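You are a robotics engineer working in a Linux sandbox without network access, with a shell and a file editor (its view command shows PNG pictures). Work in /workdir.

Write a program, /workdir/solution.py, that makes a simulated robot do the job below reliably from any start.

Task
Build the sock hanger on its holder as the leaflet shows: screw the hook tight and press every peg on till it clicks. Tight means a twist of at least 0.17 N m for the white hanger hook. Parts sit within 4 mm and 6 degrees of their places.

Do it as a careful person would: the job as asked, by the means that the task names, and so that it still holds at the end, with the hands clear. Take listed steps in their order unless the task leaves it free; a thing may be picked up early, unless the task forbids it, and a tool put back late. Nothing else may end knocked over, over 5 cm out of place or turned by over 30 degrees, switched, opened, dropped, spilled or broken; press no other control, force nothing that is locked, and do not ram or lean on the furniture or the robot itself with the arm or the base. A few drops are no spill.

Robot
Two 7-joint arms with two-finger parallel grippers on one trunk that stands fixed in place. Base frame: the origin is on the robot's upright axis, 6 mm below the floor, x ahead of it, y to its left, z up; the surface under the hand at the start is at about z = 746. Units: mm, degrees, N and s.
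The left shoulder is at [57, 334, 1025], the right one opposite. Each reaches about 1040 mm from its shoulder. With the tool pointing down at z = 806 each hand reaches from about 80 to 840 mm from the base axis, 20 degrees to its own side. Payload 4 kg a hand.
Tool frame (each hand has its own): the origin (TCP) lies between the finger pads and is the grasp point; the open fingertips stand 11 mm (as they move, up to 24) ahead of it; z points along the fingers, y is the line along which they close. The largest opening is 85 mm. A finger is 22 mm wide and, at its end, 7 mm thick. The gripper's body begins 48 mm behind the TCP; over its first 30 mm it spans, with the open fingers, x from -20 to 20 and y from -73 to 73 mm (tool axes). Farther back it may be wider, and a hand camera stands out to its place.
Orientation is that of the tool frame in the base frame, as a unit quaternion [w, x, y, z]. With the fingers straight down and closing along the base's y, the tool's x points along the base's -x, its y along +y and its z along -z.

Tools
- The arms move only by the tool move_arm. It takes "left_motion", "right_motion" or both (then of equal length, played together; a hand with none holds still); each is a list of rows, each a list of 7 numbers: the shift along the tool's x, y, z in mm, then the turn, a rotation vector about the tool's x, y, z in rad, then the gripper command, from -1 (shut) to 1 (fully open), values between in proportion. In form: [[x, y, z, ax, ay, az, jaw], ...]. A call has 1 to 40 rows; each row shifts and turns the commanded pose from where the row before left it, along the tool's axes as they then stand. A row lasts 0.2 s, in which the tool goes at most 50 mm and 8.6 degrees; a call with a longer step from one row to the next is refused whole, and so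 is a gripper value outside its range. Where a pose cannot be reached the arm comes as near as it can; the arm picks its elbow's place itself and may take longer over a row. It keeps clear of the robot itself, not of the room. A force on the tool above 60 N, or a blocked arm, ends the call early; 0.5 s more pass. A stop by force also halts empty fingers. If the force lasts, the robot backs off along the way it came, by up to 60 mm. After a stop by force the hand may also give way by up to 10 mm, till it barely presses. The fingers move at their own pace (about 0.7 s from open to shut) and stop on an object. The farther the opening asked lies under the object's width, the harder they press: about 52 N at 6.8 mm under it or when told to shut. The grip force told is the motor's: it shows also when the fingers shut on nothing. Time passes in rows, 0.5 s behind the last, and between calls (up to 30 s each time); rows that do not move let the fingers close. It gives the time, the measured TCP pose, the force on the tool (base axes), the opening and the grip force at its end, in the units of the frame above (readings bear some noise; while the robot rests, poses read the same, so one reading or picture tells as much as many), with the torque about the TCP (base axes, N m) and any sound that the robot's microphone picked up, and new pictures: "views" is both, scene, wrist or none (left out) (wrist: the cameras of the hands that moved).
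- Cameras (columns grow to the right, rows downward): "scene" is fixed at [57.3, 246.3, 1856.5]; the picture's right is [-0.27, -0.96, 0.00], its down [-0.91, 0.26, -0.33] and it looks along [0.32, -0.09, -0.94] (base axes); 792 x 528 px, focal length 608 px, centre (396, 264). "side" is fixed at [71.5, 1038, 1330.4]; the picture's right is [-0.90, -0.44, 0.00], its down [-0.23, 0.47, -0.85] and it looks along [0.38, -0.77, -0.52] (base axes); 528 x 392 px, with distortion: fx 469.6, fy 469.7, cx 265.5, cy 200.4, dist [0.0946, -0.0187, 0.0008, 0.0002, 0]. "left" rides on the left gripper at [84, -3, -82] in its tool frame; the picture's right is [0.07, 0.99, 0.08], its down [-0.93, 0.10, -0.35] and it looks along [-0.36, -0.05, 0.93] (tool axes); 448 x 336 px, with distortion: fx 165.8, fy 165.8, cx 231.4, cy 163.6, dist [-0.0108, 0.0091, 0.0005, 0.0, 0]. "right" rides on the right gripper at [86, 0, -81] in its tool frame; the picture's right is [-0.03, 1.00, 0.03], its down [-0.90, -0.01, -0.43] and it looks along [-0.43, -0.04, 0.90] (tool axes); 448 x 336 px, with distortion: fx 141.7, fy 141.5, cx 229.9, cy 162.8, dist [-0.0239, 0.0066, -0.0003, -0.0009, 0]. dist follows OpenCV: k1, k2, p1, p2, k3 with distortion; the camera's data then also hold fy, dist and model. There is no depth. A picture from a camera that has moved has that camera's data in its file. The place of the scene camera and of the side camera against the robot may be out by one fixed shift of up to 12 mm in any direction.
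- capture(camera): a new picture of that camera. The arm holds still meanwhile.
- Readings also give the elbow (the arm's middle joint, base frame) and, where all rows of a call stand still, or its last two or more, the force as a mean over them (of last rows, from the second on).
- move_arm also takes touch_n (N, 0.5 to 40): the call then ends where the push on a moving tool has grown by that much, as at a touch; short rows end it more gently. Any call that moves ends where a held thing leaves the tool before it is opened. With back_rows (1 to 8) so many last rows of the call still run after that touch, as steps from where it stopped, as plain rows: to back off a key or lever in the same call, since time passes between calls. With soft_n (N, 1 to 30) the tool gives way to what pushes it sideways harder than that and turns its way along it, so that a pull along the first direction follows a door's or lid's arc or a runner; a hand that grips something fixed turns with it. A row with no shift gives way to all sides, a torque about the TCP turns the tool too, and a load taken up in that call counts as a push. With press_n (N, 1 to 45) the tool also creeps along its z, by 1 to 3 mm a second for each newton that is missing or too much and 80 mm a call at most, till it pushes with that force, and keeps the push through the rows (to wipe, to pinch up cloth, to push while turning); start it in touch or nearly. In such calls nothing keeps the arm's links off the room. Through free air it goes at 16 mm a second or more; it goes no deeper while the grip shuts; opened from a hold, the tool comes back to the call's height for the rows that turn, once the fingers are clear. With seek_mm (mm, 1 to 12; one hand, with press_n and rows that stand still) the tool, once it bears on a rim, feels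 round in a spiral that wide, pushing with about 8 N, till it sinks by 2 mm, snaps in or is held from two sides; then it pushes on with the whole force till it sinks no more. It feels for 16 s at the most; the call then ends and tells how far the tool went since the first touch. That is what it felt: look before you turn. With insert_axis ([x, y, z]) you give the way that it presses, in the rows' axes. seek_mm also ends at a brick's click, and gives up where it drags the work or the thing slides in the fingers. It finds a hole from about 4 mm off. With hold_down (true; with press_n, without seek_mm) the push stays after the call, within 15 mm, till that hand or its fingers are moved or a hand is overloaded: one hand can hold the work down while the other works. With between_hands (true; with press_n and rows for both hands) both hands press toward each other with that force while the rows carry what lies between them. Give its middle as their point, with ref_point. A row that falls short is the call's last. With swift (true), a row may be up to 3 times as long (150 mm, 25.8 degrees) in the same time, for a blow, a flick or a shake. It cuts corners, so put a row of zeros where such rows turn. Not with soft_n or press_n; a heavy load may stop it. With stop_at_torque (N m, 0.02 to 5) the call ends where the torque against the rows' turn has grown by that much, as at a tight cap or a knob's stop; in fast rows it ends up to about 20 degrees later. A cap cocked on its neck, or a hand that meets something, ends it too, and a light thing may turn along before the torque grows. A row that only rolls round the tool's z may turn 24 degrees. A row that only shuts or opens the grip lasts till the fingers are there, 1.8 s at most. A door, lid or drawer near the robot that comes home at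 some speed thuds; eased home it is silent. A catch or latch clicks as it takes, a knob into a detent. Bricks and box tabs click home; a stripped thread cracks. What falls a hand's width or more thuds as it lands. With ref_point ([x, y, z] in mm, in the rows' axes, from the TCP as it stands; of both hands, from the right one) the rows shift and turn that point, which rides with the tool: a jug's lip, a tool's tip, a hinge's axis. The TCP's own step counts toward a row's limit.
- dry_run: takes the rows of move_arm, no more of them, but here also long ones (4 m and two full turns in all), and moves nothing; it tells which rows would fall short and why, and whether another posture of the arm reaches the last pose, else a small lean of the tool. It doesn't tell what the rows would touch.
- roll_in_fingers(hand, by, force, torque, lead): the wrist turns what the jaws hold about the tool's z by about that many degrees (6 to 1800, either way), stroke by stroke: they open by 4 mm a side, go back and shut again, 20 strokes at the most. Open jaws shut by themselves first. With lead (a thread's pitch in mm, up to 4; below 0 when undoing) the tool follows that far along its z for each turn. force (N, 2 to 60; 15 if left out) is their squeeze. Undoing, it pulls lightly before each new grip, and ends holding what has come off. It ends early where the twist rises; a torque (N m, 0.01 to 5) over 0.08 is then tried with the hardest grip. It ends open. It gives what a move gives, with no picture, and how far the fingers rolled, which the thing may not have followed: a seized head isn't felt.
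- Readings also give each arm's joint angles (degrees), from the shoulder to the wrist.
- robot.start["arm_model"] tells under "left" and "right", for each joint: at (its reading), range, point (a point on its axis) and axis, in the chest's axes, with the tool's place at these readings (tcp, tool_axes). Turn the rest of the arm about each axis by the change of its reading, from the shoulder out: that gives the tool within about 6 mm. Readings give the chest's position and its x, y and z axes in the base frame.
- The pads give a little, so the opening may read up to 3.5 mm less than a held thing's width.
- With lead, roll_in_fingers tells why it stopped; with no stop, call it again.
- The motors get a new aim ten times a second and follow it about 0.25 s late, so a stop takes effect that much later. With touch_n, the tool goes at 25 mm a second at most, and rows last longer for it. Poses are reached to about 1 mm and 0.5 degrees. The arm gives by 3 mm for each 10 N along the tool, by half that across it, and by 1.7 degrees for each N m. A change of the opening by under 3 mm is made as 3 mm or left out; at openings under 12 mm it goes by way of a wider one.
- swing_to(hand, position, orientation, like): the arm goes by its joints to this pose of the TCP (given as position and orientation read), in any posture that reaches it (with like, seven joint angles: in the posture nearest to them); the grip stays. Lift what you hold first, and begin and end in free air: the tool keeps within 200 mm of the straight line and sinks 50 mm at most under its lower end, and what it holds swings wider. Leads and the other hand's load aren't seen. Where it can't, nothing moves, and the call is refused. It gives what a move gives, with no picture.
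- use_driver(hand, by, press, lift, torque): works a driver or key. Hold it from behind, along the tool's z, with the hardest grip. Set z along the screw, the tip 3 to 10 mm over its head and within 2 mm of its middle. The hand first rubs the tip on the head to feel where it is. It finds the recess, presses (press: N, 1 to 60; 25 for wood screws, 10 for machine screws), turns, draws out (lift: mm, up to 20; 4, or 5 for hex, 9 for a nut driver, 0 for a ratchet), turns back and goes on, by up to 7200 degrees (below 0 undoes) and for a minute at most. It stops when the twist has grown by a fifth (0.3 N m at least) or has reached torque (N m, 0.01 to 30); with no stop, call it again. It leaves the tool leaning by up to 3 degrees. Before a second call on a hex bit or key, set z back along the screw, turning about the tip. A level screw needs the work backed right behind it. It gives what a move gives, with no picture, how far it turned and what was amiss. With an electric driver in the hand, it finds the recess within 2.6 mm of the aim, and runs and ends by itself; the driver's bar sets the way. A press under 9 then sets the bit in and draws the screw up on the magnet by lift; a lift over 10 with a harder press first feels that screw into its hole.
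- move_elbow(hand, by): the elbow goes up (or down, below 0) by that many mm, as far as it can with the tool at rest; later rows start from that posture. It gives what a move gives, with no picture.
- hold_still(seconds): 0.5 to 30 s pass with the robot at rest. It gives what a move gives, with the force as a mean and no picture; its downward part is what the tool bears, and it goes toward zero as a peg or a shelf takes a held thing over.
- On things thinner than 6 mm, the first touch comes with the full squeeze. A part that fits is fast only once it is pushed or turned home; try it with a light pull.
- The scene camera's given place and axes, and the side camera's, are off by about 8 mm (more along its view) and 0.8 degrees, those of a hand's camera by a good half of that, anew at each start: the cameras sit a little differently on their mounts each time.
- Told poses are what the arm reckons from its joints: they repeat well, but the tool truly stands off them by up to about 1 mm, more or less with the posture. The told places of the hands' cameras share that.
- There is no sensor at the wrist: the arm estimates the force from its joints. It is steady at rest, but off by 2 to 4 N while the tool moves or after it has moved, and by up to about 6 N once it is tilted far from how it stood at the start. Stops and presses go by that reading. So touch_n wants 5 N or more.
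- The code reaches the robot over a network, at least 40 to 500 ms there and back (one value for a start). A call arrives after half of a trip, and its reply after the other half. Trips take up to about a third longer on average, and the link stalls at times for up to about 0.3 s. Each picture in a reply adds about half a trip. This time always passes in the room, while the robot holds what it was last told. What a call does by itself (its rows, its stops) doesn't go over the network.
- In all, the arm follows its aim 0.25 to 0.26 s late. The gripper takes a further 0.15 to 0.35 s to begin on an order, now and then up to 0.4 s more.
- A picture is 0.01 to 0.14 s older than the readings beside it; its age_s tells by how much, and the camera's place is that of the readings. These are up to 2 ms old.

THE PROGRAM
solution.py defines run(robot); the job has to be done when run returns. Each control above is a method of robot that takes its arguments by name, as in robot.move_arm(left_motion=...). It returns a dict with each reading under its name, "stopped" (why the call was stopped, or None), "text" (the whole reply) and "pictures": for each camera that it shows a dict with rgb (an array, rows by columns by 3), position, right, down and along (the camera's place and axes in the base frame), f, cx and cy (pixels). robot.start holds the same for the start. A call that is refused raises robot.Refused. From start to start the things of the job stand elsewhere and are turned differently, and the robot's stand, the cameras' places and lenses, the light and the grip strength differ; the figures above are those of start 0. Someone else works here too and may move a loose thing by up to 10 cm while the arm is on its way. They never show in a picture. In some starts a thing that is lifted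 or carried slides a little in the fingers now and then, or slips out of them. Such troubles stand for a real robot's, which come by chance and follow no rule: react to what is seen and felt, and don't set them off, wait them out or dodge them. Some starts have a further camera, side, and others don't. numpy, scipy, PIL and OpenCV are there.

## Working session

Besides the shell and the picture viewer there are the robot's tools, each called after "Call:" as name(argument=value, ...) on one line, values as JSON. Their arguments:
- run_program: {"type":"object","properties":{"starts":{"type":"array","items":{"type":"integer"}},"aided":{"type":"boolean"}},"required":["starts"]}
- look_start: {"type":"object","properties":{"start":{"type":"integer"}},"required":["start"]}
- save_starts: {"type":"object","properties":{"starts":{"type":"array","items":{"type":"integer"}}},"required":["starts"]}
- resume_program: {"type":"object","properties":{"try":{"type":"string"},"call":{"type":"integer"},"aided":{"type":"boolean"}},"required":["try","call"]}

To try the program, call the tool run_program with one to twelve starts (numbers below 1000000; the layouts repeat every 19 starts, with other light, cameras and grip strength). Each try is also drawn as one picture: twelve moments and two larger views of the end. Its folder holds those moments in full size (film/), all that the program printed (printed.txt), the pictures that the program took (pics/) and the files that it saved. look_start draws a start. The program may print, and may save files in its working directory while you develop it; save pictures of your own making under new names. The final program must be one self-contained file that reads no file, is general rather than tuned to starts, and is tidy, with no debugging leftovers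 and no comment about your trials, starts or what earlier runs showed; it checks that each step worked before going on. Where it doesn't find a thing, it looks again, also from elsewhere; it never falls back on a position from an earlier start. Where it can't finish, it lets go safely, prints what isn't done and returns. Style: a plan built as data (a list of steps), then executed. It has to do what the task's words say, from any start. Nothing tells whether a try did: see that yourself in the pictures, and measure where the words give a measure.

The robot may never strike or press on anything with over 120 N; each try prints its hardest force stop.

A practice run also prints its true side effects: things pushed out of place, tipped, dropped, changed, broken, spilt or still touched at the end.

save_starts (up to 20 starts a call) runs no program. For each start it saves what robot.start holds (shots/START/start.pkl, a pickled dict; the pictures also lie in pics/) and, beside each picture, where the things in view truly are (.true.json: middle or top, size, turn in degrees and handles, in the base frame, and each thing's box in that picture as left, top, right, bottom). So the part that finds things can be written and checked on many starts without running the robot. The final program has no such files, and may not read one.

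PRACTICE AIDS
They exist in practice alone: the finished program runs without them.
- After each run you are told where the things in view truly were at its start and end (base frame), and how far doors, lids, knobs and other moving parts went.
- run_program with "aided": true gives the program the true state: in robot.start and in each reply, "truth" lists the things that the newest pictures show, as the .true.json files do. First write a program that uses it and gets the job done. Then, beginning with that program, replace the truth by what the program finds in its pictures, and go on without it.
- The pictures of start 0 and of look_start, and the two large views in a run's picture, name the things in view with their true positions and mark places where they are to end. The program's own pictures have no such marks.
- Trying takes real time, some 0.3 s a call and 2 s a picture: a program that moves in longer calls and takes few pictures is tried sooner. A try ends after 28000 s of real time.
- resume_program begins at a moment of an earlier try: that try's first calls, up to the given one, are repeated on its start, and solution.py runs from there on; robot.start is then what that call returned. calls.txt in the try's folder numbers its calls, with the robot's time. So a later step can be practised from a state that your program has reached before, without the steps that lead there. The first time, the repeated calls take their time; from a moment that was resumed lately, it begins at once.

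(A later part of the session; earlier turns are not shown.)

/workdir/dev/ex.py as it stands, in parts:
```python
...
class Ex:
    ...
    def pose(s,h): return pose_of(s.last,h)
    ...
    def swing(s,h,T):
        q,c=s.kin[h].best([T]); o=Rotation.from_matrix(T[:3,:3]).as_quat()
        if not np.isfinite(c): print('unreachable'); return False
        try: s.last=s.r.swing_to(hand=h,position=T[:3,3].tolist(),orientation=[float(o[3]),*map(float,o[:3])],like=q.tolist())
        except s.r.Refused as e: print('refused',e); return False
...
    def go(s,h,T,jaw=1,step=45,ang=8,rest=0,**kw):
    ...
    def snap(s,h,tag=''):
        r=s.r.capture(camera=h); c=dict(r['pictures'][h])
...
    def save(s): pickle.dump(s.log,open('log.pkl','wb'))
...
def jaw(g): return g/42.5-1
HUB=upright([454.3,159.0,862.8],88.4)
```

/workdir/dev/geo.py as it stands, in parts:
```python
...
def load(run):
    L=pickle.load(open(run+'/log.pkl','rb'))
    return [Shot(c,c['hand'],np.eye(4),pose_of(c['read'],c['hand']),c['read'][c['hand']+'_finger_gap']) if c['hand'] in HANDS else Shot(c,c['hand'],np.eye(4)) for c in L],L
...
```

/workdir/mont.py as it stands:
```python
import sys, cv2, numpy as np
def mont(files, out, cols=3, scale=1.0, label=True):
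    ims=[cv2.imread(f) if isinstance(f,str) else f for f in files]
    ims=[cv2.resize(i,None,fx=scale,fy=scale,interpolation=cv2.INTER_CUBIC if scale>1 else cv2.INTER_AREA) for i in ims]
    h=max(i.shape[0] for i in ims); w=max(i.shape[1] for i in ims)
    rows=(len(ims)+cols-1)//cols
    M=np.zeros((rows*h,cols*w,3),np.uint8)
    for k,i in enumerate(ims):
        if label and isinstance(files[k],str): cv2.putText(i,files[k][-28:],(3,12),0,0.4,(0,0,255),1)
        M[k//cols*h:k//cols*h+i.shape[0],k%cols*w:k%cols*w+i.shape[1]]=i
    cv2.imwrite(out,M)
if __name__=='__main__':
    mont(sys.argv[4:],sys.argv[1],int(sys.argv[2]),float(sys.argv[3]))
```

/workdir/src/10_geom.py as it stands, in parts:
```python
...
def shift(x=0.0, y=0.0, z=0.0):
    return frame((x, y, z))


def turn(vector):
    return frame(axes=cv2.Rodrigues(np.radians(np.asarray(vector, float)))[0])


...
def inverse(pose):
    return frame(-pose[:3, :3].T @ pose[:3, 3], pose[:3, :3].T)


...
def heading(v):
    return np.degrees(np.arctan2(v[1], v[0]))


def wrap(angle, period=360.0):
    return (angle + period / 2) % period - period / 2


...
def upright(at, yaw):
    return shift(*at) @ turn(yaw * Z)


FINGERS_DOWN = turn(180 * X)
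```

```bash
cd /workdir && cat src/10_geom.py src/20_kin.py src/30_pic.py src/40_fit.py
```

```text
import itertools

import cv2
import numpy as np
from scipy import ndimage
from scipy.optimize import least_squares, linear_sum_assignment
from scipy.spatial import cKDTree
from scipy.spatial.transform import Rotation

HANDS = ("left", "right")
X, Y, Z = np.eye(3)


class Trouble(Exception):
    """A step did not work out; the message says what was seen or felt."""


# ---------------------------------------------------------------- frames (4 x 4, mm, degrees)

def unit(v):
    return np.asarray(v, float) / np.maximum(np.linalg.norm(v, axis=-1, keepdims=True), 1e-12)


def frame(at=(0, 0, 0), axes=np.eye(3)):
    pose = np.eye(4)
    pose[:3, :3], pose[:3, 3] = axes, at
    return pose


def shift(x=0.0, y=0.0, z=0.0):
    return frame((x, y, z))


def turn(vector):
    return frame(axes=cv2.Rodrigues(np.radians(np.asarray(vector, float)))[0])


def nudge(six):
    return shift(*six[:3]) @ turn(six[3:])


def inverse(pose):
    return frame(-pose[:3, :3].T @ pose[:3, 3], pose[:3, :3].T)


def apply(pose, points):
    return np.asarray(points, float) @ pose[:3, :3].T + pose[:3, 3]


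def turn_of(pose):
    return Rotation.from_matrix(pose[:3, :3]).as_rotvec(degrees=True)


def heading(v):
    return np.degrees(np.arctan2(v[1], v[0]))


def wrap(angle, period=360.0):
    return (angle + period / 2) % period - period / 2


def angle_between(a, b):
    return np.degrees(np.arccos(np.clip(unit(a) @ unit(b), -1, 1)))


def apart(a, b):
    """Distance and angle between two poses."""
    return np.linalg.norm(a[:3, 3] - b[:3, 3]), np.linalg.norm(turn_of(inverse(a) @ b))


def between(a, b, share):
    pose = a @ turn(share * turn_of(inverse(a) @ b))
    pose[:3, 3] = a[:3, 3] + share * (b[:3, 3] - a[:3, 3])
    return pose


def upright(at, yaw):
    return shift(*at) @ turn(yaw * Z)


FINGERS_DOWN = turn(180 * X)


# ---------------------------------------------------------------- the arm's joints

def spin(axis, degrees):
    """Rotation matrices about one axis for many angles."""
    k = np.cross(np.eye(3), axis)
    a = np.radians(degrees)[:, None, None]
    return np.eye(3) + np.sin(a) * k + (1 - np.cos(a)) * (k @ k)


class Kinematics:
    """One arm as shoulder, elbow and wrist; the elbow's swivel is the free choice."""

    SWIVELS = np.arange(-60.0, 61.0, 10.0)

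    def __init__(self, model, chest):
        self.axes = unit(np.array(model["axis"]) @ chest[:3, :3].T)
        self.points = apply(chest, model["point"])
        self.tool = chest @ frame(model["tcp"], np.array(model["tool_axes"]).T)
        self.low, self.high = np.array(model["range"]).T
        tools, points, axes = self.forward(-np.array([model["at"]]))
        self.tool, self.points, self.axes = tools[0], points[0], axes[0]
        self.signs = np.sign(self.axes.sum(1))
        self.shoulder = np.r_[self.points[0, :2], self.points[1, 2]]
        self.upper, self.fore = np.diff(self.points[[1, 3, 5], 2])
        self.hand = self.tool[2, 3] - self.points[5, 2]

    def forward(self, joints):
        """Tool poses, joint places and joint axes for rows of joint angles."""
        rot, at = np.tile(np.eye(3), (len(joints), 1, 1)), np.zeros((len(joints), 3))
        points, axes = [], []
        for axis, point, angles in zip(self.axes, self.points, np.transpose(joints)):
            points.append(rot @ point + at)
            axes.append(rot @ axis)
            rot = rot @ spin(axis, angles)
            at = points[-1] - rot @ point
        poses = np.tile(np.eye(4), (len(joints), 1, 1))
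        poses[:, :3, :3], poses[:, :3, 3] = rot, at
        return poses @ self.tool, np.stack(points, 1), np.stack(axes, 1)

    def _solve(self, wrists, axes):
        span = np.linalg.norm(wrists, axis=1)
        cos_bend = (span ** 2 - self.upper ** 2 - self.fore ** 2) / (2 * self.upper * self.fore)
        bend = np.arccos(np.clip(cos_bend, -1, 1))
        lean = np.arctan2(self.fore * np.sin(bend), self.upper + self.fore * np.cos(bend))[:, None]
        line = unit(wrists)
        side = unit(np.cross(Z, line))
        swivel = np.radians(self.SWIVELS)[:, None]
        upper = np.cos(lean) * line + np.sin(lean) * (np.cos(swivel) * np.cross(line, side) + np.sin(swivel) * side)
        back = np.where((upper[:, :2] * line[:, :2]).sum(1) < 0, -1.0, 1.0)
        q = np.zeros((len(wrists), 7))
        q[:, 0] = heading((back[:, None] * upper).T)
        q[:, 1] = back * np.degrees(np.arccos(np.clip(upper[:, 2], -1, 1)))
        rot = spin(Z, q[:, 0]) @ spin(Y, q[:, 1])
        q[:, 2] = heading(np.einsum("nji,nj->in", rot, wrists))
        q[:, 3] = np.degrees(bend)
        rot = rot @ spin(Z, q[:, 2]) @ spin(Y, q[:, 3])
        rest = rot.transpose(0, 2, 1) @ axes @ self.tool[:3, :3].T
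        over = np.where(rest[:, 0, 2] < -0.5 * np.abs(rest[:, 1, 2]), -1.0, 1.0)
        q[:, 4] = heading((over[:, None] * rest[:, :, 2]).T)
        q[:, 5] = over * np.degrees(np.arccos(np.clip(rest[:, 2, 2], -1, 1)))
        rest = (spin(Z, q[:, 4]) @ spin(Y, q[:, 5])).transpose(0, 2, 1) @ rest
        q[:, 6] = heading(rest[:, :, 0].T)
        return q * self.signs

    def postures(self, pose):
        """Joint angles for each swivel, and how awkward each is (inf: out of reach)."""
        wrist = pose[:3, 3] - self.hand * pose[:3, 2] - self.shoulder
        q = self._solve(np.tile(wrist, (len(self.SWIVELS), 1)), pose[:3, :3])
        q = self._solve(wrist + pose[:3, 3] - self.forward(q)[0][:, :3, 3], pose[:3, :3])
        room = np.minimum(q - self.low, self.high - q).min(1)
        cost = ((self.SWIVELS / 40) ** 2 + np.maximum(0, 14 - room) / 8 + np.maximum(0, 35 - q[:, 3]) / 8
                + np.maximum(0, 20 - np.abs(q[:, 5])) / 15)
        return q, np.where((room > 3) & (q[:, 3] > 16), cost, np.inf)

    def best(self, poses):
        """The posture at the first pose from which all the poses are reached best, and its cost."""
        first, total = self.postures(poses[0])
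        before = first
        for pose in poses[1:]:
            if not np.isfinite(total).any():
                break
            q, cost = self.postures(pose)
            total = np.maximum(total, np.where(np.abs(q - before)[:, 4:].max(1) < 110, cost, np.inf))
            before = q
        return first[np.argmin(total)], total.min()


# ---------------------------------------------------------------- pictures

def ramp(value, low, high):
    return np.clip((value - low) / (high - low), 0, 1)


def sample(image, uv):
    """The image at pixel places of any array shape."""
    flat = np.asarray(uv, np.float32).reshape(-1, 2)
    grid = np.resize(flat, (len(flat) // 1024 + 1, 1024, 2))
    out = cv2.remap(image, grid[..., 0], grid[..., 1], cv2.INTER_LINEAR, borderMode=cv2.BORDER_REPLICATE)
    return out.reshape((-1,) + image.shape[2:])[:len(flat)].reshape(uv.shape[:-1] + image.shape[2:])


class Shot:
    """One picture with its camera; `fix` corrects the camera's told place."""

    def __init__(self, picture, name, fix, tool=None, gap=None):
        self.name, self.tool, self.gap = name, tool, gap
        left, _, right = np.linalg.svd(np.c_[picture["right"], picture["down"], picture["along"]])
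        self.told = frame(picture["position"], left @ right)
        self.pose = self.told @ fix
        self.focal = np.array([picture["f"], picture.get("fy", picture["f"])])
        self.centre = np.array([picture["cx"], picture["cy"]]) - 0.5
        self.dist = np.array(picture.get("dist", np.zeros(5)), float)
        self.size = np.array(picture["rgb"].shape[1::-1])
        self.rgb = self._balanced(np.asarray(picture["rgb"], np.float32))
        self._paints = {}

    @staticmethod
    def _balanced(rgb):
        pixels = rgb[::3, ::3].reshape(-1, 3)
        pixels = pixels[(pixels.min(1) > 50) & (pixels.max(1) < 250)]
        tints = np.log(pixels) - np.log(pixels).mean(1, keepdims=True)
        cast = np.zeros(3, np.float32)
        for width in (0.22, 0.15, 0.1):
            greys = tints[np.linalg.norm(tints - cast, axis=1) < width]
            cast = np.median(greys, 0) if len(greys) > 100 else cast
        return rgb * np.exp(-cast)

    def paint(self, colour):
        """How well each pixel fits a colour, from 0 to 1."""
        if colour not in self._paints:
            hue, sat, val = cv2.split(cv2.cvtColor(cv2.GaussianBlur(self.rgb, (0, 0), 0.5), cv2.COLOR_RGB2HSV))
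            if colour == "white":
                fit = ramp(sat, 0.34, 0.2) * ramp(val, 50, 110)
            elif colour == "black":
                fit = ramp(val, 75, 35)
            else:
                middle, width, least = HUES[colour]
                fit = (ramp(np.abs(wrap(hue - middle)), width + 4, width - 4)
                       * ramp(sat, least - 0.1, least + 0.1) * ramp(sat * val, 8, 20))
            self._paints[colour] = fit.astype(np.float32)
        return self._paints[colour]

    def pixels(self, local):
        x, y = np.moveaxis(np.clip(local[..., :2] / np.maximum(local[..., 2:], 1.0), -3, 3), -1, 0)
        k1, k2, p1, p2, k3 = self.dist
        r2 = np.minimum(x * x + y * y, (((self.size / 2 + 40) / self.focal) ** 2).sum())
        bulge = 1 + r2 * (k1 + r2 * (k2 + r2 * k3))
        bent = np.stack([x * bulge + 2 * p1 * x * y + p2 * (r2 + 2 * x * x),
                         y * bulge + 2 * p2 * x * y + p1 * (r2 + 2 * y * y)], -1)
        return bent * self.focal + self.centre

    def project(self, points):
        return self.pixels(apply(inverse(self.pose), points))

    def shows(self, uv, margin=2.0):
        return ((uv > margin) & (uv < self.size - 1 - margin)).all(-1)

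    def rays(self, uv):
        uv = np.asarray(uv, float)
        local = np.concatenate([(uv - self.centre) / self.focal, np.ones(uv.shape[:-1] + (1,))], -1)
        for _ in range(8):
            local[..., :2] += (uv - self.pixels(local)) / self.focal
        return unit(local @ self.pose[:3, :3].T)

    def on_level(self, uv, height):
        rays, eye = self.rays(uv), self.pose[:3, 3]
        return eye + rays * (height - eye[2]) / np.minimum(rays[..., 2:], -1e-3)


HUES = {"teal": (178, 32, 0.5), "yellow": (53, 12, 0.55), "pink": (332, 22, 0.3), "wood": (19, 21, 0.32)}


# ---------------------------------------------------------------- fitting shapes to pictures

FINE = 3


def cover(shot, solids):
    """Mask, FINE times finer than the picture, of what convex solids hide."""
    mask = np.zeros(shot.size[::-1] * FINE, np.uint8)
    for solid in solids:
        local = apply(inverse(shot.pose), solid)
        if local[:, 2].min() > 5:
            corners = cv2.convexHull(np.round(((shot.pixels(local) + 0.5) * FINE - 0.5) * 16).astype(np.int32))
            cv2.fillConvexPoly(mask, corners, 1, shift=4)
    return mask


def covered(mask, uv):
    cells = np.clip(((uv + 0.5) * FINE).astype(int), 0, np.array(mask.shape[::-1]) - 1)
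    return mask[cells[..., 1], cells[..., 0]] > 0


def trace(shot, loop, spacing=1.5):
    """Points evenly spaced in the picture along a closed loop, with their outward normals there."""
    loop = np.vstack([loop, loop[:1]])
    uv = shot.project(loop)
    way = np.r_[0, np.cumsum(np.linalg.norm(np.diff(uv, axis=0), axis=1) + 1e-9)]
    at = np.arange(spacing / 2, way[-1], spacing)
    edge = np.searchsorted(way, at) - 1
    step = loop[edge + 1] - loop[edge]
    points = loop[edge] + step * ((at - way[edge]) / np.diff(way)[edge])[:, None]
    along = unit(shot.project(points + 0.01 * step) - shot.project(points))
    sense = np.sign((uv[:-1, 0] * uv[1:, 1] - uv[1:, 0] * uv[:-1, 1]).sum())
    return points, sense * along[:, ::-1] * [1, -1]


def outline(shot, solids, hidden=None):
    """Points and normals of the visible outline of a union of convex solids."""
    traces = [trace(shot, solid[cv2.convexHull(shot.project(solid).astype(np.float32), returnPoints=False)[:, 0]])
              for solid in solids]
    points, normals = (np.vstack(part) for part in zip(*traces))
    uv, own = shot.project(points), cover(shot, solids)
    keep = ~covered(own, uv + normals) & ~covered(own, uv + 2.5 * normals)
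    return in_sight(shot, points[keep], normals[keep], hidden)


def in_sight(shot, points, normals, hidden):
    uv = shot.project(points)
    keep = shot.shows(uv, 4) & (apply(inverse(shot.pose), points)[:, 2] > 20)
    if hidden is not None:
        for reach in (-2.5, 0, 2.5):
            keep &= ~covered(hidden, uv + reach * normals)
    return points[keep], normals[keep]


class Edges:
    """Where the picture's edges of a colour lie along the normals of outline points."""

    STEP = 0.5

    def __init__(self, shot, points, normals, colour, reach):
        self.shot, self.asked = shot, len(points)
        offsets = np.arange(-reach - 2, reach + 2.01, self.STEP)
        uv = shot.project(points)
        line = uv[:, None] + offsets[:, None] * normals[:, None]
        rgb, paint = sample(shot.rgb, line), sample(shot.paint(colour), line)
        change = np.roll(rgb, 1, 1) - np.roll(rgb, -1, 1)
        light = change.mean(2)
        tint = np.linalg.norm(change - light[..., None], axis=2)
        inside, outside = np.roll(paint, 3, 1), np.roll(paint, -3, 1)
        if colour == "white":
            slope, gate = np.hypot(light, tint), inside * np.where(light > 0, 1.0, 0.5)
        elif colour == "black":
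            slope, gate = np.maximum(-light, 0), ramp(np.roll(rgb.max(2), 3, 1), 140, 90)
        else:
            slope, gate = np.hypot(0.35 * light, tint), ramp(inside - outside, 0.1, 0.6)
        peak = (slope >= np.roll(slope, 1, 1)) & (slope > np.roll(slope, -1, 1)) & (np.abs(offsets) <= reach)
        score = peak * gate * np.sqrt(np.maximum(slope - 3, 0)) * (1 - 0.5 * (offsets / reach) ** 2)
        rows = np.flatnonzero(score.max(1, initial=0) > 0.6)
        best = score[rows].argmax(1)
        around = best[:, None] + np.arange(-2, 3)
        weights = np.maximum(slope[rows[:, None], around] - 0.6 * slope[rows, best][:, None], 0)
        self.offsets = (weights * offsets[around]).sum(1) / weights.sum(1)
        self.points, self.normals = points[rows], normals[rows]
        self.found = uv[rows] + self.offsets[:, None] * self.normals

    def misfit(self, local):
        """Pixels by which the points, given in the camera's frame, stand outside the found edges."""
        return ((self.shot.pixels(local) - self.found) * self.normals).sum(1)

    def matched(self, within=1.0):
        return int((np.abs(self.offsets) < within).sum())


def solve(misfit, start, spreads, width, middle=None):
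    """Robust Gauss-Newton steps; `spreads` say how far each value may stray from `middle`."""
    values, spreads = np.array(start, float), np.asarray(spreads, float)
    middle = np.zeros(len(values)) if middle is None else middle
    errors = misfit(values)
    slopes = np.stack([(misfit(values + step) - errors) * 1e3 for step in np.diag(spreads * 1e-3)], 1)
    strayed, move = (values - middle) / spreads, np.zeros(len(values))
    for scale in (4, 2, 1, 1, 1):
        weighted = slopes.T / (1 + ((errors + slopes @ move) / (scale * width)) ** 2) ** 2
        move = -np.linalg.solve(weighted @ slopes + np.eye(len(values)), weighted @ errors + strayed)
    return values + move * spreads
```

```bash
cd /workdir && cat dev/ex.py dev/vis.py dev/geo.py dev/lay.py; cat dev/e7.py
```

```text
import pickle, time
def pose_of(r,h):
    q=r[h+'_orientation']; return frame(r[h+'_position'],Rotation.from_quat([*q[1:],q[0]]).as_matrix())
class Ex:
    def __init__(s,robot):
        s.r=robot; s.last=robot.start; s.log=[]
        chest=frame(s.last['chest position'],np.array(s.last['chest axes']).T)
        s.kin={h:Kinematics(s.last['arm_model'][h],chest) for h in HANDS}
        s.mount={}; s.aim={h:s.pose(h) for h in HANDS}
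        for h in HANDS:
            c=s.last.get('pictures',{}).get(h) or robot.capture(camera=h)['pictures'][h]; s.mount[h]=inverse(s.pose(h))@frame(c['position'],np.c_[c['right'],c['down'],c['along']])
    def pose(s,h): return pose_of(s.last,h)
    def say(s,h,tag,T=None):
        L=s.last; e='' if T is None else f'err {np.round(s.pose(h)[:3,3]-T[:3,3],1)} {apart(s.pose(h),T)[1]:.1f}'
        print(tag,h,L['clock'],L[h+'_position'],e,'F',L[h+'_ft_force'],'T',L[h+'_ft_torque'],'gap',L[h+'_finger_gap'],L[h+'_finger_force'],'j',np.round(L[h+'_joint angles']).astype(int),[l[:120] for l in L['text'].split('\n') if not l.startswith(('left','right','chest','clock','stops so'))],flush=True)
    def swing(s,h,T):
        q,c=s.kin[h].best([T]); o=Rotation.from_matrix(T[:3,:3]).as_quat()
        if not np.isfinite(c): print('unreachable'); return False
        try: s.last=s.r.swing_to(hand=h,position=T[:3,3].tolist(),orientation=[float(o[3]),*map(float,o[:3])],like=q.tolist())
        except s.r.Refused as e: print('refused',e); return False
        s.aim[h]=T; s.say(h,f'swing dq {np.abs(q-s.last[h+"_joint angles"]).max():.1f}',T); return True
    def go(s,h,T,jaw=1,step=45,ang=8,rest=0,**kw):
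        A=s.aim[h]; d,a=apart(A,T); n=int(max(1,np.ceil(d/step),np.ceil(a/ang)))
        P=[between(A,T,i/n) for i in range(n+1)]; rows=[]
        for p,q in zip(P,P[1:]):
            D=inverse(p)@q; rows.append([*map(float,D[:3,3]),*map(float,turn_of(D)*np.pi/180),float(jaw)])
        rows+=[[0,0,0,0,0,0,float(jaw)]]*rest
        for i in range(0,len(rows),40):
            s.last=s.r.move_arm(**{h+'_motion':rows[i:i+40]},**kw)
            if s.last['stopped']: break
        s.aim[h]=s.pose(h) if s.last['stopped'] or 'press_n' in kw else T
        s.say(h,'go',T); return s.last
    def snap(s,h,tag=''):
        r=s.r.capture(camera=h); c=dict(r['pictures'][h])
        c.update(tag=tag,aim=s.aim.get(h),hand=h,truth=r.get('truth'),read={k:v for k,v in s.last.items() if k not in('pictures','text')}); s.log.append(c); return c
    def save(s): pickle.dump(s.log,open('log.pkl','wb'))
    def lookpose(s,h,target,dist,yaw,tilt=0):
        T=turn(yaw*Z)@FINGERS_DOWN@turn(-tilt*Y)
        T[:3,3]=np.array(target)-apply(T@s.mount[h],[0,0,dist]); return T
    def look(s,h,target,dist,yaw,tilt=0,tag='',safe=990,jaw=1):
        T=s.lookpose(h,target,dist,yaw,tilt); A=s.pose(h)
        if not np.isfinite(s.kin[h].best([T])[1]): print('unreachable',tag,yaw,tilt); return
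        if A[2,3]<safe-10: s.go(h,shift(z=safe-A[2,3])@A,jaw)
        if not s.swing(h,shift(z=max(0,safe-T[2,3]))@T): return
        if T[2,3]<safe: s.go(h,T,jaw,rest=2)
        s.snap(h,tag)
import sys
sys.stdout=open('out.txt','w')
def tipz(gap): return np.sqrt(57.5**2-(gap/2-5.7)**2)-33
def jaw(g): return g/42.5-1
HUB=upright([454.3,159.0,862.8],88.4)
import sys,pickle,glob,time,json
sys.path[:0]=['/workdir','/workdir/dev']
from mont import mont
for _f in sorted(glob.glob('/workdir/src/*.py')): exec(compile(open(_f).read(),_f,'exec'))
np.set_printoptions(suppress=True,precision=2,linewidth=170)
def pose_of(r,h):
    q=r[h+'_orientation']; return frame(r[h+'_position'],Rotation.from_quat([*q[1:],q[0]]).as_matrix())
def overlay(shot,uvs,size=560,box=None,pad=12):
    allp=np.vstack([u for u in uvs if len(u)]) if box is None else np.array(box,float)
    allp=np.clip(allp,0,shot.size-1)
    lo=allp.min(0)-pad; hi=allp.max(0)+pad; w=(hi-lo).max(); lo=(lo+hi)/2-w/2; s=size/w
    M=np.array([[s,0,-lo[0]*s],[0,s,-lo[1]*s]])
    m=cv2.warpAffine(np.clip(shot.rgb,0,255).astype(np.uint8)[...,::-1],M,(size,size),flags=cv2.INTER_CUBIC)
    for uv,col in zip(uvs,[(0,0,255),(255,0,0),(0,255,0),(255,0,255)]*9):
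        for u in uv: cv2.circle(m,tuple(int(x) for x in np.round((u-lo)*s*4)),4,col,-1,cv2.LINE_AA,2)
    return m
def show(ims,cols=3): mont(ims,'/workdir/tmp/a.png',cols,1.0)
exec(open('/workdir/dev/vis.py').read())
def box(x0,x1,y0,y1,z0,z1): return np.array(list(itertools.product((x0,x1),(y0,y1),(z0,z1))),float)
def circle(r,z,n=48,x=0,y=0):
    a=np.arange(n)*2*np.pi/n; return np.c_[x+r*np.cos(a),y+r*np.sin(a),np.full(n,z)]
def drum(r,z0,z1,n=24,x=0,y=0): return np.vstack([circle(r,z0,n,x,y),circle(r,z1,n,x,y)])
def fingers(gap,m=3):
    tip=np.sqrt(57.5**2-(gap/2-5.7)**2)-33; g=gap/2; o=[]
    for s in(1,-1):
        o+=[box(-11-m,11+m,g-m,g+8+m,tip-40,tip+m)*[1,s,1], np.vstack([box(-16,16,g,g+20,tip-34,tip-34),box(-22,22,g-3,g+36,tip-55,tip-45)])*[1,s,1],np.vstack([box(-22,22,g-3,g+36,tip-55,tip-45),box(-22,22,0,72,-80,-70)])*[1,s,1]]
    return o+[box(-40,40,-40,40,-75,-60)]
def carry(points,V0):
    "express sampled points as combos of 2 model vertices so they follow shape changes"
    W=np.zeros((len(points),len(V0)))
    near=cKDTree(V0)
    for k,p in enumerate(points):
        d=V0-p; n=np.linalg.norm(d,axis=1)+1e-9; u=d/n[:,None]
        for i in np.argsort(n)[:60]:
            c=u@u[i]; j=np.argmin(c+1e-12*n)
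            if c[j]<-1+1e-7: break
        else: i=j=np.argmin(n)
        W[k,i]+=n[j]/(n[i]+n[j]); W[k,j]+=n[i]/(n[i]+n[j])
    return W
def gfit(P,spread,groups,shots,reaches,width=0.4):
    """P dict of params; groups: list of (colour, fn(P)->list of solids/loops in world, kind, occl fn, shot idx)"""
    keys=list(spread); [P.setdefault(k,0.) for k in keys]; mid=np.array([P[k] for k in keys],float); sp=[spread[k] for k in keys]
    fix=lambda P,h: nudge([P.get(h+str(i),0) for i in range(6)])
    for reach in reaches:
        obs=[]
        for s in shots: s.pose=s.told@fix(P,s.name)
        for gi,(col,fn,kind,occ,idx) in enumerate(groups):
            S=fn(P); V0=np.vstack(S)
            for i in idx:
                s=shots[i]; hid=cover(s,[apply(s.tool,f) for f in fingers(s.gap,5)]+(occ(P,s) if occ else []))
                if kind=='solid': pts,nr=outline(s,S,hid)
                else: pts,nr=in_sight(s,*kind(s,S,P),hid)
                if len(pts)==0: continue
                e=Edges(s,pts,nr,col,reach); e.W=carry(e.points,V0); e.g=gi; e.i=i; e.col=col; obs.append(e)
        def mis(v):
            Q=dict(P,**dict(zip(keys,v))); V=[np.vstack(g[1](Q)) for g in groups]; o=[]
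            for e in obs:
                loc=apply(inverse(shift(*[Q.get(f'd{e.i}{a}',0) for a in 'xyz'])@e.shot.told@fix(Q,e.shot.name)),e.W@V[e.g])
                e.res=e.misfit(loc*[1,1,1-Q.get('f'+e.shot.name,0)])+Q.get('b'+e.col+e.shot.name,0); o.append(e.res)
            return np.concatenate(o)
        v=solve(mis,[P[k] for k in keys],sp,max(width,reach/4),mid); P.update(zip(keys,v)); r=mis(v)
    for s in shots: s.pose=s.told@fix(P,s.name)
    print('n',len(r),'med',np.median(np.abs(r)).round(3),' '.join(f'{k}={P[k]:.2f}' if k[0]!='f' else f'{k}={P[k]:.4f}' for k in keys))
    return obs
def load(run):
    L=pickle.load(open(run+'/log.pkl','rb'))
    return [Shot(c,c['hand'],np.eye(4),pose_of(c['read'],c['hand']),c['read'][c['hand']+'_finger_gap']) if c['hand'] in HANDS else Shot(c,c['hand'],np.eye(4)) for c in L],L
def draw(obs,idx,**kw):
    return [overlay([e for e in obs if e.i==i][0].shot,[np.vstack([e.found for e in obs if e.i==i]),np.vstack([e.found+e.res[:,None]*e.normals for e in obs if e.i==i])],**kw) for i in idx]
import json,glob,pickle,numpy as np,cv2
def truth(s):
    th={}
    for f in glob.glob(f'/workdir/shots/{s}/pics/*.true.json'):
        for t in json.load(open(f))['things']: th[(t['name'],tuple(t['centre']))]=t
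    return list(th.values())
def start(s): return pickle.load(open(f'/workdir/shots/{s}/start.pkl','rb'))
def ortho(c,z,x0=100,x1=1100,y0=-800,y1=900,res=3):
    X,Y=np.meshgrid(np.arange(x1,x0,-res),np.arange(y1,y0,-res),indexing='ij')
    P=np.stack([X,Y,np.full_like(X,z)],-1)-c['position']
    u=P@c['right']/(P@c['along'])*c['f']+c['cx']; v=P@c['down']/(P@c['along'])*c['f']+c['cy']
    return cv2.remap(c['rgb'][...,::-1].copy(),u.astype('f4'),v.astype('f4'),cv2.INTER_LINEAR)
if __name__=='__main__':
    import sys; sys.path.insert(0,'/workdir')
    from mont import mont
    ims=[]
    for s in range(19):
        d=start(s); T=truth(s); z=[t['foot_top_z'][0] for t in T if 'arm' in t['name']][0]
        m=ortho(d['pictures']['scene'],int(z),res=4)
        for y in(334,-334):
            cv2.circle(m,(int((900-y)/4),int((1100-60)/4)),int(715/4),(0,0,255) if y>0 else (0,255,0),1)
        cv2.putText(m,str(s),(3,15),0,0.6,(0,255,255),2)
        ims.append(m)
    mont(ims,'/workdir/tmp/a.png',4,1)
def run(robot):
    b=Ex(robot); h='left'
    def tr():
        c=b.snap(h,'t'); print('yaw',round(heading(b.pose(h)[:3,0]),1),[(t['yaw']) for t in c['truth'] if 'hook' in t['name']],[t['centre'] for t in c['truth'] if 'arm' in t['name']][0])
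    for i in range(8):
        b.go(h,b.aim[h]@turn(4*Z),-1,ang=2,rest=2); tr()
    for i in range(2):
        b.go(h,b.aim[h]@turn(-4*Z),-1,ang=2,rest=2); tr()
    b.go(h,b.aim[h],jaw(40)); tr()
    b.go(h,shift(z=50)@b.aim[h],jaw(40),rest=1); tr()
    b.save()
```

```bash
cd /workdir && cat dev/e5.py dev/e6.py; tail -30 runs/009_start0/calls.txt | cut -c1-150; cat short.sh; cat tmp/g2.py | head -60
```

```text
def run(robot):
    b=Ex(robot); h='left'
    b.go('right',upright([230,-420,1120],150)@FINGERS_DOWN)
    arms=[(611,246,-25),(283,176,-99),(392,396,3),(337,344,180),(648,334,7),(609,445,62)]
    slots=[4,3,5,1,2,0]
    G=shift(42,0,3+24.5)@turn(180*Z)@FINGERS_DOWN
    H=shift(0,-.3,0)@HUB
    for n,((x,y,yaw),k) in enumerate(zip(arms,slots)):
        A=upright([x,y,746],yaw)@shift(-67.4)
        b.swing(h,shift(z=170)@A@G)
        b.go(h,shift(z=30)@A@G,jaw(35))
        b.go(h,A@G,jaw(35),step=10)
        b.go(h,A@G,-1)
        b.go(h,shift(z=170)@A@G,-1)
        S=H@turn(60*k*Z)@shift(18.6,0,-22.3)
        b.swing(h,shift(z=70)@S@G)
        E=S@shift(*[(0,0,0),(1.2,0,0),(0,1.2,0),(-1.2,0,0),(2,0,0),(0,-2,0)][n])
        b.go(h,shift(z=26)@E@G,-1,step=20,rest=1); b.snap(h,'hover')
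        b.go(h,shift(z=-1)@E@G,-1,step=3,touch_n=8)
        z=(inverse(S)@b.pose(h)@inverse(G))[:3,3]; print('rel',z)
        if z[2]>5:
            b.go(h,b.aim[h],-1,rest=4,press_n=10,seek_mm=4)
            print('rel',(inverse(S)@b.pose(h)@inverse(G))[:3,3])
        b.snap(h,'in')
        b.go(h,b.aim[h],jaw(30))
        b.go(h,shift(z=80)@b.aim[h],jaw(30))
    print('HOOK')
    K=upright([298,538,782.5],58.5)@turn(94.3*Y)
    al=60
    G=shift(z=79.8)@turn(-al*Y)@shift(z=26.5+11)@turn(180*Z)@FINGERS_DOWN
    b.swing(h,shift(z=170)@K@G)
    b.go(h,K@G@shift(z=-40),jaw(40),rest=1); b.snap(h,'hookpre')
    b.go(h,K@G,jaw(40),step=10)
    b.go(h,K@G,-1); b.snap(h,'hookgrip')
    b.go(h,shift(z=220)@K@G,-1,rest=1); b.snap(h,'hookup')
    opts=[(b.kin[h].best([shift(z=60)@H@turn(a*Z)@G,H@turn(a*Z)@G])[1],a) for a in range(0,360,15)]; print(opts)
    S=H@turn(min(opts)[1]*Z)
    b.swing(h,shift(z=70)@S@G)
    b.go(h,shift(z=24)@S@G,-1,step=20,rest=1); b.snap(h,'hookhover')
    b.go(h,shift(z=2)@S@G,-1,step=2,touch_n=6); print('rel',(inverse(S)@b.pose(h)@inverse(G))[:3,3]); b.snap(h,'hookon')
    b.go(h,b.aim[h],jaw(40)); b.snap(h,'hookfree')
    b.go(h,b.aim[h]@shift(z=-50),jaw(40),step=20,rest=1); b.snap(h,'hookfree')
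    b.save()
def run(robot):
    b=Ex(robot); h='left'
    H=shift(0,-.3,0)@HUB
    G=shift(z=106.3+11)@FINGERS_DOWN
    b.go(h,shift(z=80)@b.aim[h],jaw(40))
    z=8.5; yaw=73.4
    def at(yaw,z): return upright(H[:3,3]+[0,0,z],yaw)@G
    for stroke in range(8):
        c=[(b.kin[h].best([at(y-a,z) for a in (0,60,120,180)])[1],y) for y in(yaw,yaw+180)]; y=min(c)[1]
        if stroke==0: b.swing(h,at(y,z+35))
        else:
            b.go(h,at(y-90,z+35),jaw(40),ang=23);b.go(h,at(y,z+35),jaw(40),ang=23)
        b.snap(h,'top')
        b.go(h,at(y,z),jaw(40),step=15); b.go(h,at(y,z),-1)
        for a in range(30,181,30):
            b.go(h,at(y-a,z-1-a/360*3),-1,ang=6,stop_at_torque=0.2)
            if b.last['stopped']: break
        if b.last['stopped']: break
        z-=1.5
        b.go(h,b.aim[h],jaw(40)); b.go(h,at(y-180,z+35),jaw(40))
    print('yaw',heading(b.pose(h)[:3,0])); b.snap(h,'tight')
    for i in range(14):
        b.go(h,b.aim[h]@turn(4*Z),-1,ang=2,rest=2); print('yaw',heading(b.pose(h)[:3,0]))
    b.save()
165 308.9 s move_arm
166 310.4 s move_arm
167 312.0 s move_arm
168 313.1 s move_arm
169 313.1 s capture
170 313.2 s capture
171 314.9 s move_arm
172 314.9 s capture
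173 316.3 s move_arm
174 316.4 s capture
175 317.8 s move_arm
176 317.9 s capture
177 319.5 s move_arm
178 319.5 s capture
179 320.9 s move_arm
180 321.0 s capture
181 322.4 s move_arm
182 322.5 s capture
183 323.9 s move_arm
184 323.9 s capture
185 325.3 s move_arm
186 325.4 s capture
187 327.0 s move_arm
188 327.1 s capture
189 328.5 s move_arm
190 328.5 s capture
191 329.9 s move_arm
192 330.0 s capture
193 331.2 s move_arm
194 331.3 s capture
sed -E 's/ j \[[^]]*\] / /; s/ (left|right) / /; s/^(go|swing[^[]*) ?([0-9.]+) \[[^]]*\]/\2/; s/\[\]$//; s/stopped in row//' $1
exec(open('dev/geo.py').read())
shots,L=load('runs/003_start0')
P0={k:v for k,v in pickle.load(open('tmp/P0.pkl','rb')).items() if k[:-1] in HANDS}
P=dict(P0,x=392-67.4,y=396-3.5,z=746,yaw=3,hl=8,W=7.4,w=4.2,H=22,x1=24,x2=48,h=13,Ln=135,p1=78,p2=128,pr=2.6,ph=21)
def T(P): return upright([P['x'],P['y'],P['z']],P['yaw'])
def arm(P):
    w=P['w']
    S=[box(0,P['hl'],-P['W'],P['W'],0,P['H']),np.vstack([box(P['hl'],P['x1'],-w,w,0,P['H']),box(P['x2']-.01,P['x2'],-w,w,0,P['h'])]),box(P['hl'],P['Ln'],-w,w,0,P['h']),drum(P['pr'],P['h'],P['ph'],12,P['p1']),drum(P['pr'],P['h'],P['ph'],12,P['p2'])]
    return [apply(T(P),s) for s in S]
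G=[('teal',arm,'solid',None,[7,8,9,10])]
gfit(P,dict(x=3,y=3,z=3,yaw=2),G,shots,[5,3])
o1=gfit(P,dict(x=3,y=3,z=3,yaw=2,hl=2,W=2,w=2,H=2,x1=5,x2=5,h=2,Ln=3,p1=3,p2=3,pr=1,ph=2,btealleft=.3),G,shots,[3,3,2,2,1.5,1.5])
ims=draw(o1,[7],size=500)
P=dict(P0,x=379+5.3*.98,y=-170-5.3*.19,z=839,yaw=-101,cr=6.7,ch=15,bw=2.6,b0=-5,b1=-1,bl=15,sy=12.5,sw=1.7,sd=1.7,wy=5,wt=-38,wx=10.5,wk=3,kz=-66,kx=5)
def peg(P):
    y=-P['sy']
    S=[drum(P['cr'],-P['ch'],0,24),box(-P['bw'],P['bw'],-P['bl'],0,P['b0'],P['b1']),box(-P['sw'],P['sw'],y-P['sd'],y+P['sd'],-62,P['b0'])]
    for s in(1,-1):
        S.append(np.vstack([box(P['wx']-P['wk'],P['wx'],y-P['wy'],y+P['wy'],P['wt']-.01,P['wt']),box(1,P['kx'],y-P['wy'],y+P['wy'],P['kz']-.01,P['kz'])])*[s,1,1])
    return [apply(T(P),s) for s in S]
G=[('yellow',peg,'solid',None,[21,22,23,24,25])]
gfit(P,dict(x=3,y=3,z=3,yaw=2),G,shots,[5,3])
o1=gfit(P,dict(x=3,y=3,z=3,yaw=2,cr=1,ch=2,bw=1,b0=2,b1=2,bl=2,sy=2,sw=1,sd=1,wy=1,wt=5,wx=2,wk=1,kx=2,byellowright=.3),G,shots,[3,3,2,2,1.5,1.5])
ims+=draw(o1,[24,25],size=500)
P=dict(P0,x=327-55*.53,y=585-55*.85,z=783,yaw=58,tilt=94,roll=0,R=37,t=3,kr=13,k1=22,k2=27,kq=7,wr=3.6,s1=45,cz=83,cR=24,a0=-125,a1=110)
def hook(P):
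    M=upright([P['x'],P['y'],P['z']],P['yaw'])@turn(P['tilt']*Y)@turn(P['roll']*Z)
    a=np.radians(np.linspace(P['a0'],P['a1'],15))
    C=np.vstack([[0,0,P['k2']-1],[0,0,P['s1']],np.c_[P['cR']*np.sin(a),0*a,P['cz']+P['cR']*np.cos(a)]])
    d=unit(np.diff(C,axis=0)); t=unit(np.vstack([d[:1],d[1:]+d[:-1],d[-1:]])); c=circle(P['wr'],0,12)
    rings=[C[i]+c[:,:1]*np.cross(Y,t[i])+c[:,1:2]*Y for i in range(len(C))]
    S=[drum(P['R'],0,P['t'],48),np.vstack([drum(P['kr'],P['t'],P['k1']),circle(P['kq'],P['k2'],24)])]+[np.vstack(r) for r in zip(rings,rings[1:])]
    return [apply(M,s) for s in S]
G=[('white',hook,'solid',None,[11,12,13,14])]
gfit(P,dict(x=3,y=3,z=3,yaw=2,tilt=2,roll=5),G,shots,[5,3])
o1=gfit(P,dict(x=3,y=3,z=3,yaw=2,tilt=2,roll=5,R=1,t=1,kr=2,k1=3,k2=3,kq=3,wr=1,s1=5,cz=3,cR=3,a0=10,a1=10,bwhiteleft=.2),G,shots,[3,3,3,2,2,1.5,1.5])
ims+=draw(o1,[12,14],size=500)
s=shots[12]; P=dict(P0,a=11,g0=42.65,g1=50,tip=11)
for h,ii in(('left',[7,8,9,10,11,12]),('right',[15,17,21,22,23])):
  P=dict(P0,a=11,g0=42.65,g1=50,tip=11,ox=0,oy=0,rz=0)
  def fin(P,i): return [apply(shots[i].tool@upright([P['ox'],P['oy'],0],P['rz']),box(-P['a'],P['a'],P['g0'],P['g1'],-26,P['tip'])*[1,k,1]) for k in(1,-1)]
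  fingers=lambda gap,m: [box(-20,20,-70,70,-50,-22)]
  o1=gfit(P,dict(g0=1,g1=1,tip=2,ox=2,oy=2,rz=1,**{'bblack'+h:.3}),[('black',(lambda P,i=i:fin(P,i)),'solid',None,[i]) for i in ii],shots,[4,3,2,1.5])
  if h=='left': ims+=draw(o1,[12],size=500)
show(ims)
```

View /workdir/start0/pics/000_scene.png

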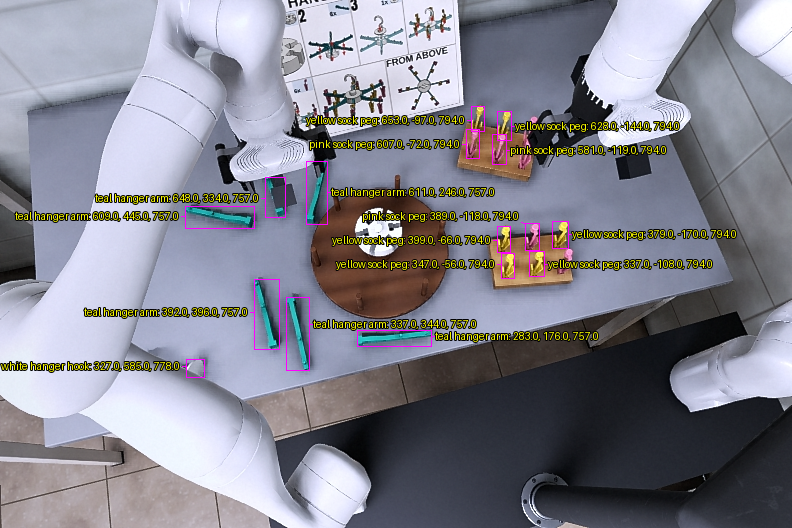

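```bash
cd /workdir && cat showlog.py crop.py mont.py; python -c "
import pickle
for r in ('002','003'):
    L=pickle.load(open(f'runs/{r}_start0/log.pkl','rb')); print([(i,c['tag']) for i,c in enumerate(L)])
"; python showlog.py runs/003_start0 3 1.3 21 22 23 24 25 17
```

```text
import pickle,sys,cv2
from mont import mont
L=pickle.load(open(sys.argv[1]+'/log.pkl','rb'))
idx=[int(a) for a in sys.argv[4:]] or range(len(L))
ims=[L[i]['rgb'][...,::-1].copy() for i in idx]
for i,m in zip(idx,ims): cv2.putText(m,f"{i} {L[i]['tag']}",(3,10),0,0.35,(0,0,255),1)
mont(ims,'tmp/a.png',int(sys.argv[2]),float(sys.argv[3]))
import pickle,sys,cv2,numpy as np
from mont import mont
# crop.py run cols outsize  idx:x0,y0,w,h[,r] ...
L=pickle.load(open(sys.argv[1]+'/log.pkl','rb'))
S=int(sys.argv[3]); ims=[]
for a in sys.argv[4:]:
    i,r=a.split(':'); r=[int(x) for x in r.split(',')]; x,y,w,h=r[:4]
    m=L[int(i)]['rgb'][y:y+h,x:x+w,::-1]; s=S/w
    m=cv2.resize(m,None,fx=s,fy=s,interpolation=cv2.INTER_CUBIC)
    if len(r)>4: m=np.rot90(m,r[4]).copy()
    else:
        for u in range((x+9)//10*10,x+w,10):
            U=int((u-x+.5)*s); cv2.line(m,(U,0),(U,5),(0,0,255)); 
            if u%20==0: cv2.putText(m,str(u),(U-10,16),0,0.35,(0,0,255))
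        for v in range((y+9)//10*10,y+h,10):
            V=int((v-y+.5)*s); cv2.line(m,(0,V),(5,V),(0,0,255)); 
            if v%20==0: cv2.putText(m,str(v),(6,V+4),0,0.35,(0,0,255))
    ims.append(m)
mont(ims,'tmp/a.png',int(sys.argv[2]),1.0)
import sys, cv2, numpy as np
def mont(files, out, cols=3, scale=1.0, label=True):
    ims=[cv2.imread(f) if isinstance(f,str) else f for f in files]
    ims=[cv2.resize(i,None,fx=scale,fy=scale,interpolation=cv2.INTER_CUBIC if scale>1 else cv2.INTER_AREA) for i in ims]
    h=max(i.shape[0] for i in ims); w=max(i.shape[1] for i in ims)
    rows=(len(ims)+cols-1)//cols
    M=np.zeros((rows*h,cols*w,3),np.uint8)
    for k,i in enumerate(ims):
        if label and isinstance(files[k],str): cv2.putText(i,files[k][-28:],(3,12),0,0.4,(0,0,255),1)
        M[k//cols*h:k//cols*h+i.shape[0],k%cols*w:k%cols*w+i.shape[1]]=i
    cv2.imwrite(out,M)
if __name__=='__main__':
    mont(sys.argv[4:],sys.argv[1],int(sys.argv[2]),float(sys.argv[3]))
[(0, 'hub'), (1, 'leaf'), (2, 'leaf'), (3, 'leaf'), (4, 'leaf'), (5, 'hook'), (6, 'arm'), (7, 'peg'), (8, 'peg'), (9, '')]
[(0, 'hub'), (1, 'hub'), (2, 'hub'), (3, 'hub'), (4, 'hub'), (5, 'hub'), (6, 'hub'), (7, 'arm'), (8, 'arm'), (9, 'arm'), (10, 'arm'), (11, 'hook'), (12, 'hook'), (13, 'hook'), (14, 'hook'), (15, 'hub'), (16, 'hub'), (17, 'hub'), (18, 'hub'), (19, 'hub'), (20, 'hub'), (21, 'peg'), (22, 'peg'), (23, 'peg'), (24, 'peg'), (25, 'peg')]
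```

View /workdir/tmp/a.png

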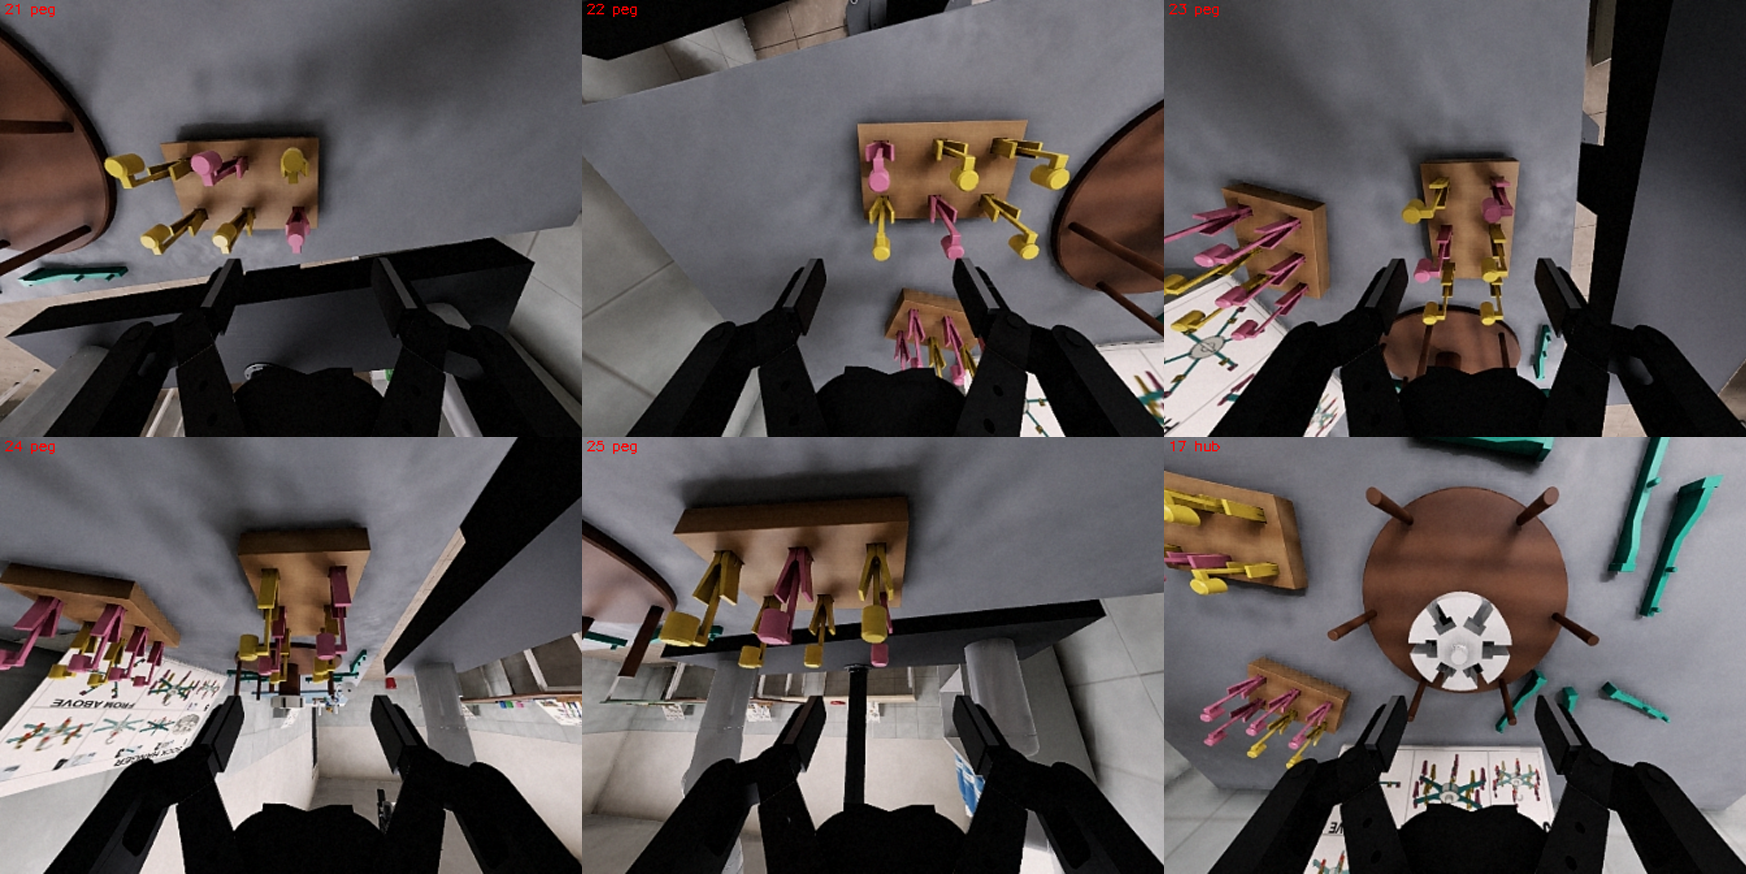

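```bash
cd /workdir && cat > dev/e8.py <<'EOF'
def run(robot):
    b=Ex(robot); h='left'
    b.go(h,b.aim[h],jaw(40)); b.go(h,shift(z=100)@b.aim[h],jaw(40),rest=1)
    def arms(h):
        c=b.snap(h,'t'); A={}
        for t in c['truth']:
            if 'arm' in t['name'] and t['centre'][2]>820:
                a=heading(np.array(t['centre'])-HUB[:3,3]); A[int(round((a-88.4)/60))%6]=(round(a,1),t['centre'])
        print('arms',A); print('pegs',[(t['centre'],t['yaw'],t.get('tilt')) for t in c['truth'] if 'peg' in t['name'] and t['centre'][2]>800]); return A
    A=arms(h)
    rot=np.mean([wrap(a-88.4-60*k) for k,(a,_) in A.items()]); print('rot',rot)
    b.swing(h,upright([230,420,1120],-150)@FINGERS_DOWN)
    h='right'; H=shift(0,.3,0)@HUB@turn(rot*Z)
    for (x,y),g,k,px in (((405.1,-65.5),90,3,78.3),((386.0,-170.4),0,2,78.3),((343.1,-108.6),90,3,124.8),((395.7,-118.1),0,2,124.8)):
        P=upright([x,y,838.4],-100.8)
        G=shift(0,0 if g else -3.6,-12+24.3)@turn(g*Z)@FINGERS_DOWN
        b.swing(h,shift(z=150)@P@G)
        b.go(h,shift(z=30)@P@G,jaw(36),rest=1); b.snap(h,'pre')
        b.go(h,P@G,jaw(36),step=10); b.go(h,P@G,-1); b.snap(h,'grip')
        b.go(h,shift(z=40)@P@G,-1,step=8); b.go(h,shift(z=170)@P@G,-1,rest=1); b.snap(h,'held')
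        S=H@turn(60*k*Z)@shift(18.6+px,0,-22.3+12.5+15.3)
        b.swing(h,shift(z=130)@S@G)
        b.go(h,shift(z=100)@S@shift(y=-3)@G,-1,step=20); b.go(h,shift(z=14)@S@shift(y=-3)@G,-1,step=15); b.go(h,shift(z=14)@S@G,-1,rest=1); b.snap(h,'hover')
        b.go(h,shift(z=-2)@S@G,-1,step=2,touch_n=6); print('rel',(inverse(S)@b.pose(h)@inverse(G))[:3,3]); b.snap(h,'touch')
        for f in (6,10,15,20,25,30):
            b.go(h,b.aim[h],-1,rest=4,press_n=f); print(f,'rel',(inverse(S)@b.pose(h)@inverse(G))[:3,3])
            if 'click' in b.last['text']: print(b.last['text']); print({k:v for k,v in b.last.items() if k not in('text','pictures','truth')}); break
            if (inverse(S)@b.pose(h)@inverse(G))[2,3]<-5: break
        arms(h)
        b.go(h,b.aim[h],jaw(34)); b.go(h,shift(z=140)@b.aim[h],jaw(34),rest=1); arms(h)
    b.save()
EOF
cat src/10_geom.py src/20_kin.py dev/ex.py dev/e8.py > solution.py
```

```text
(no output)
```

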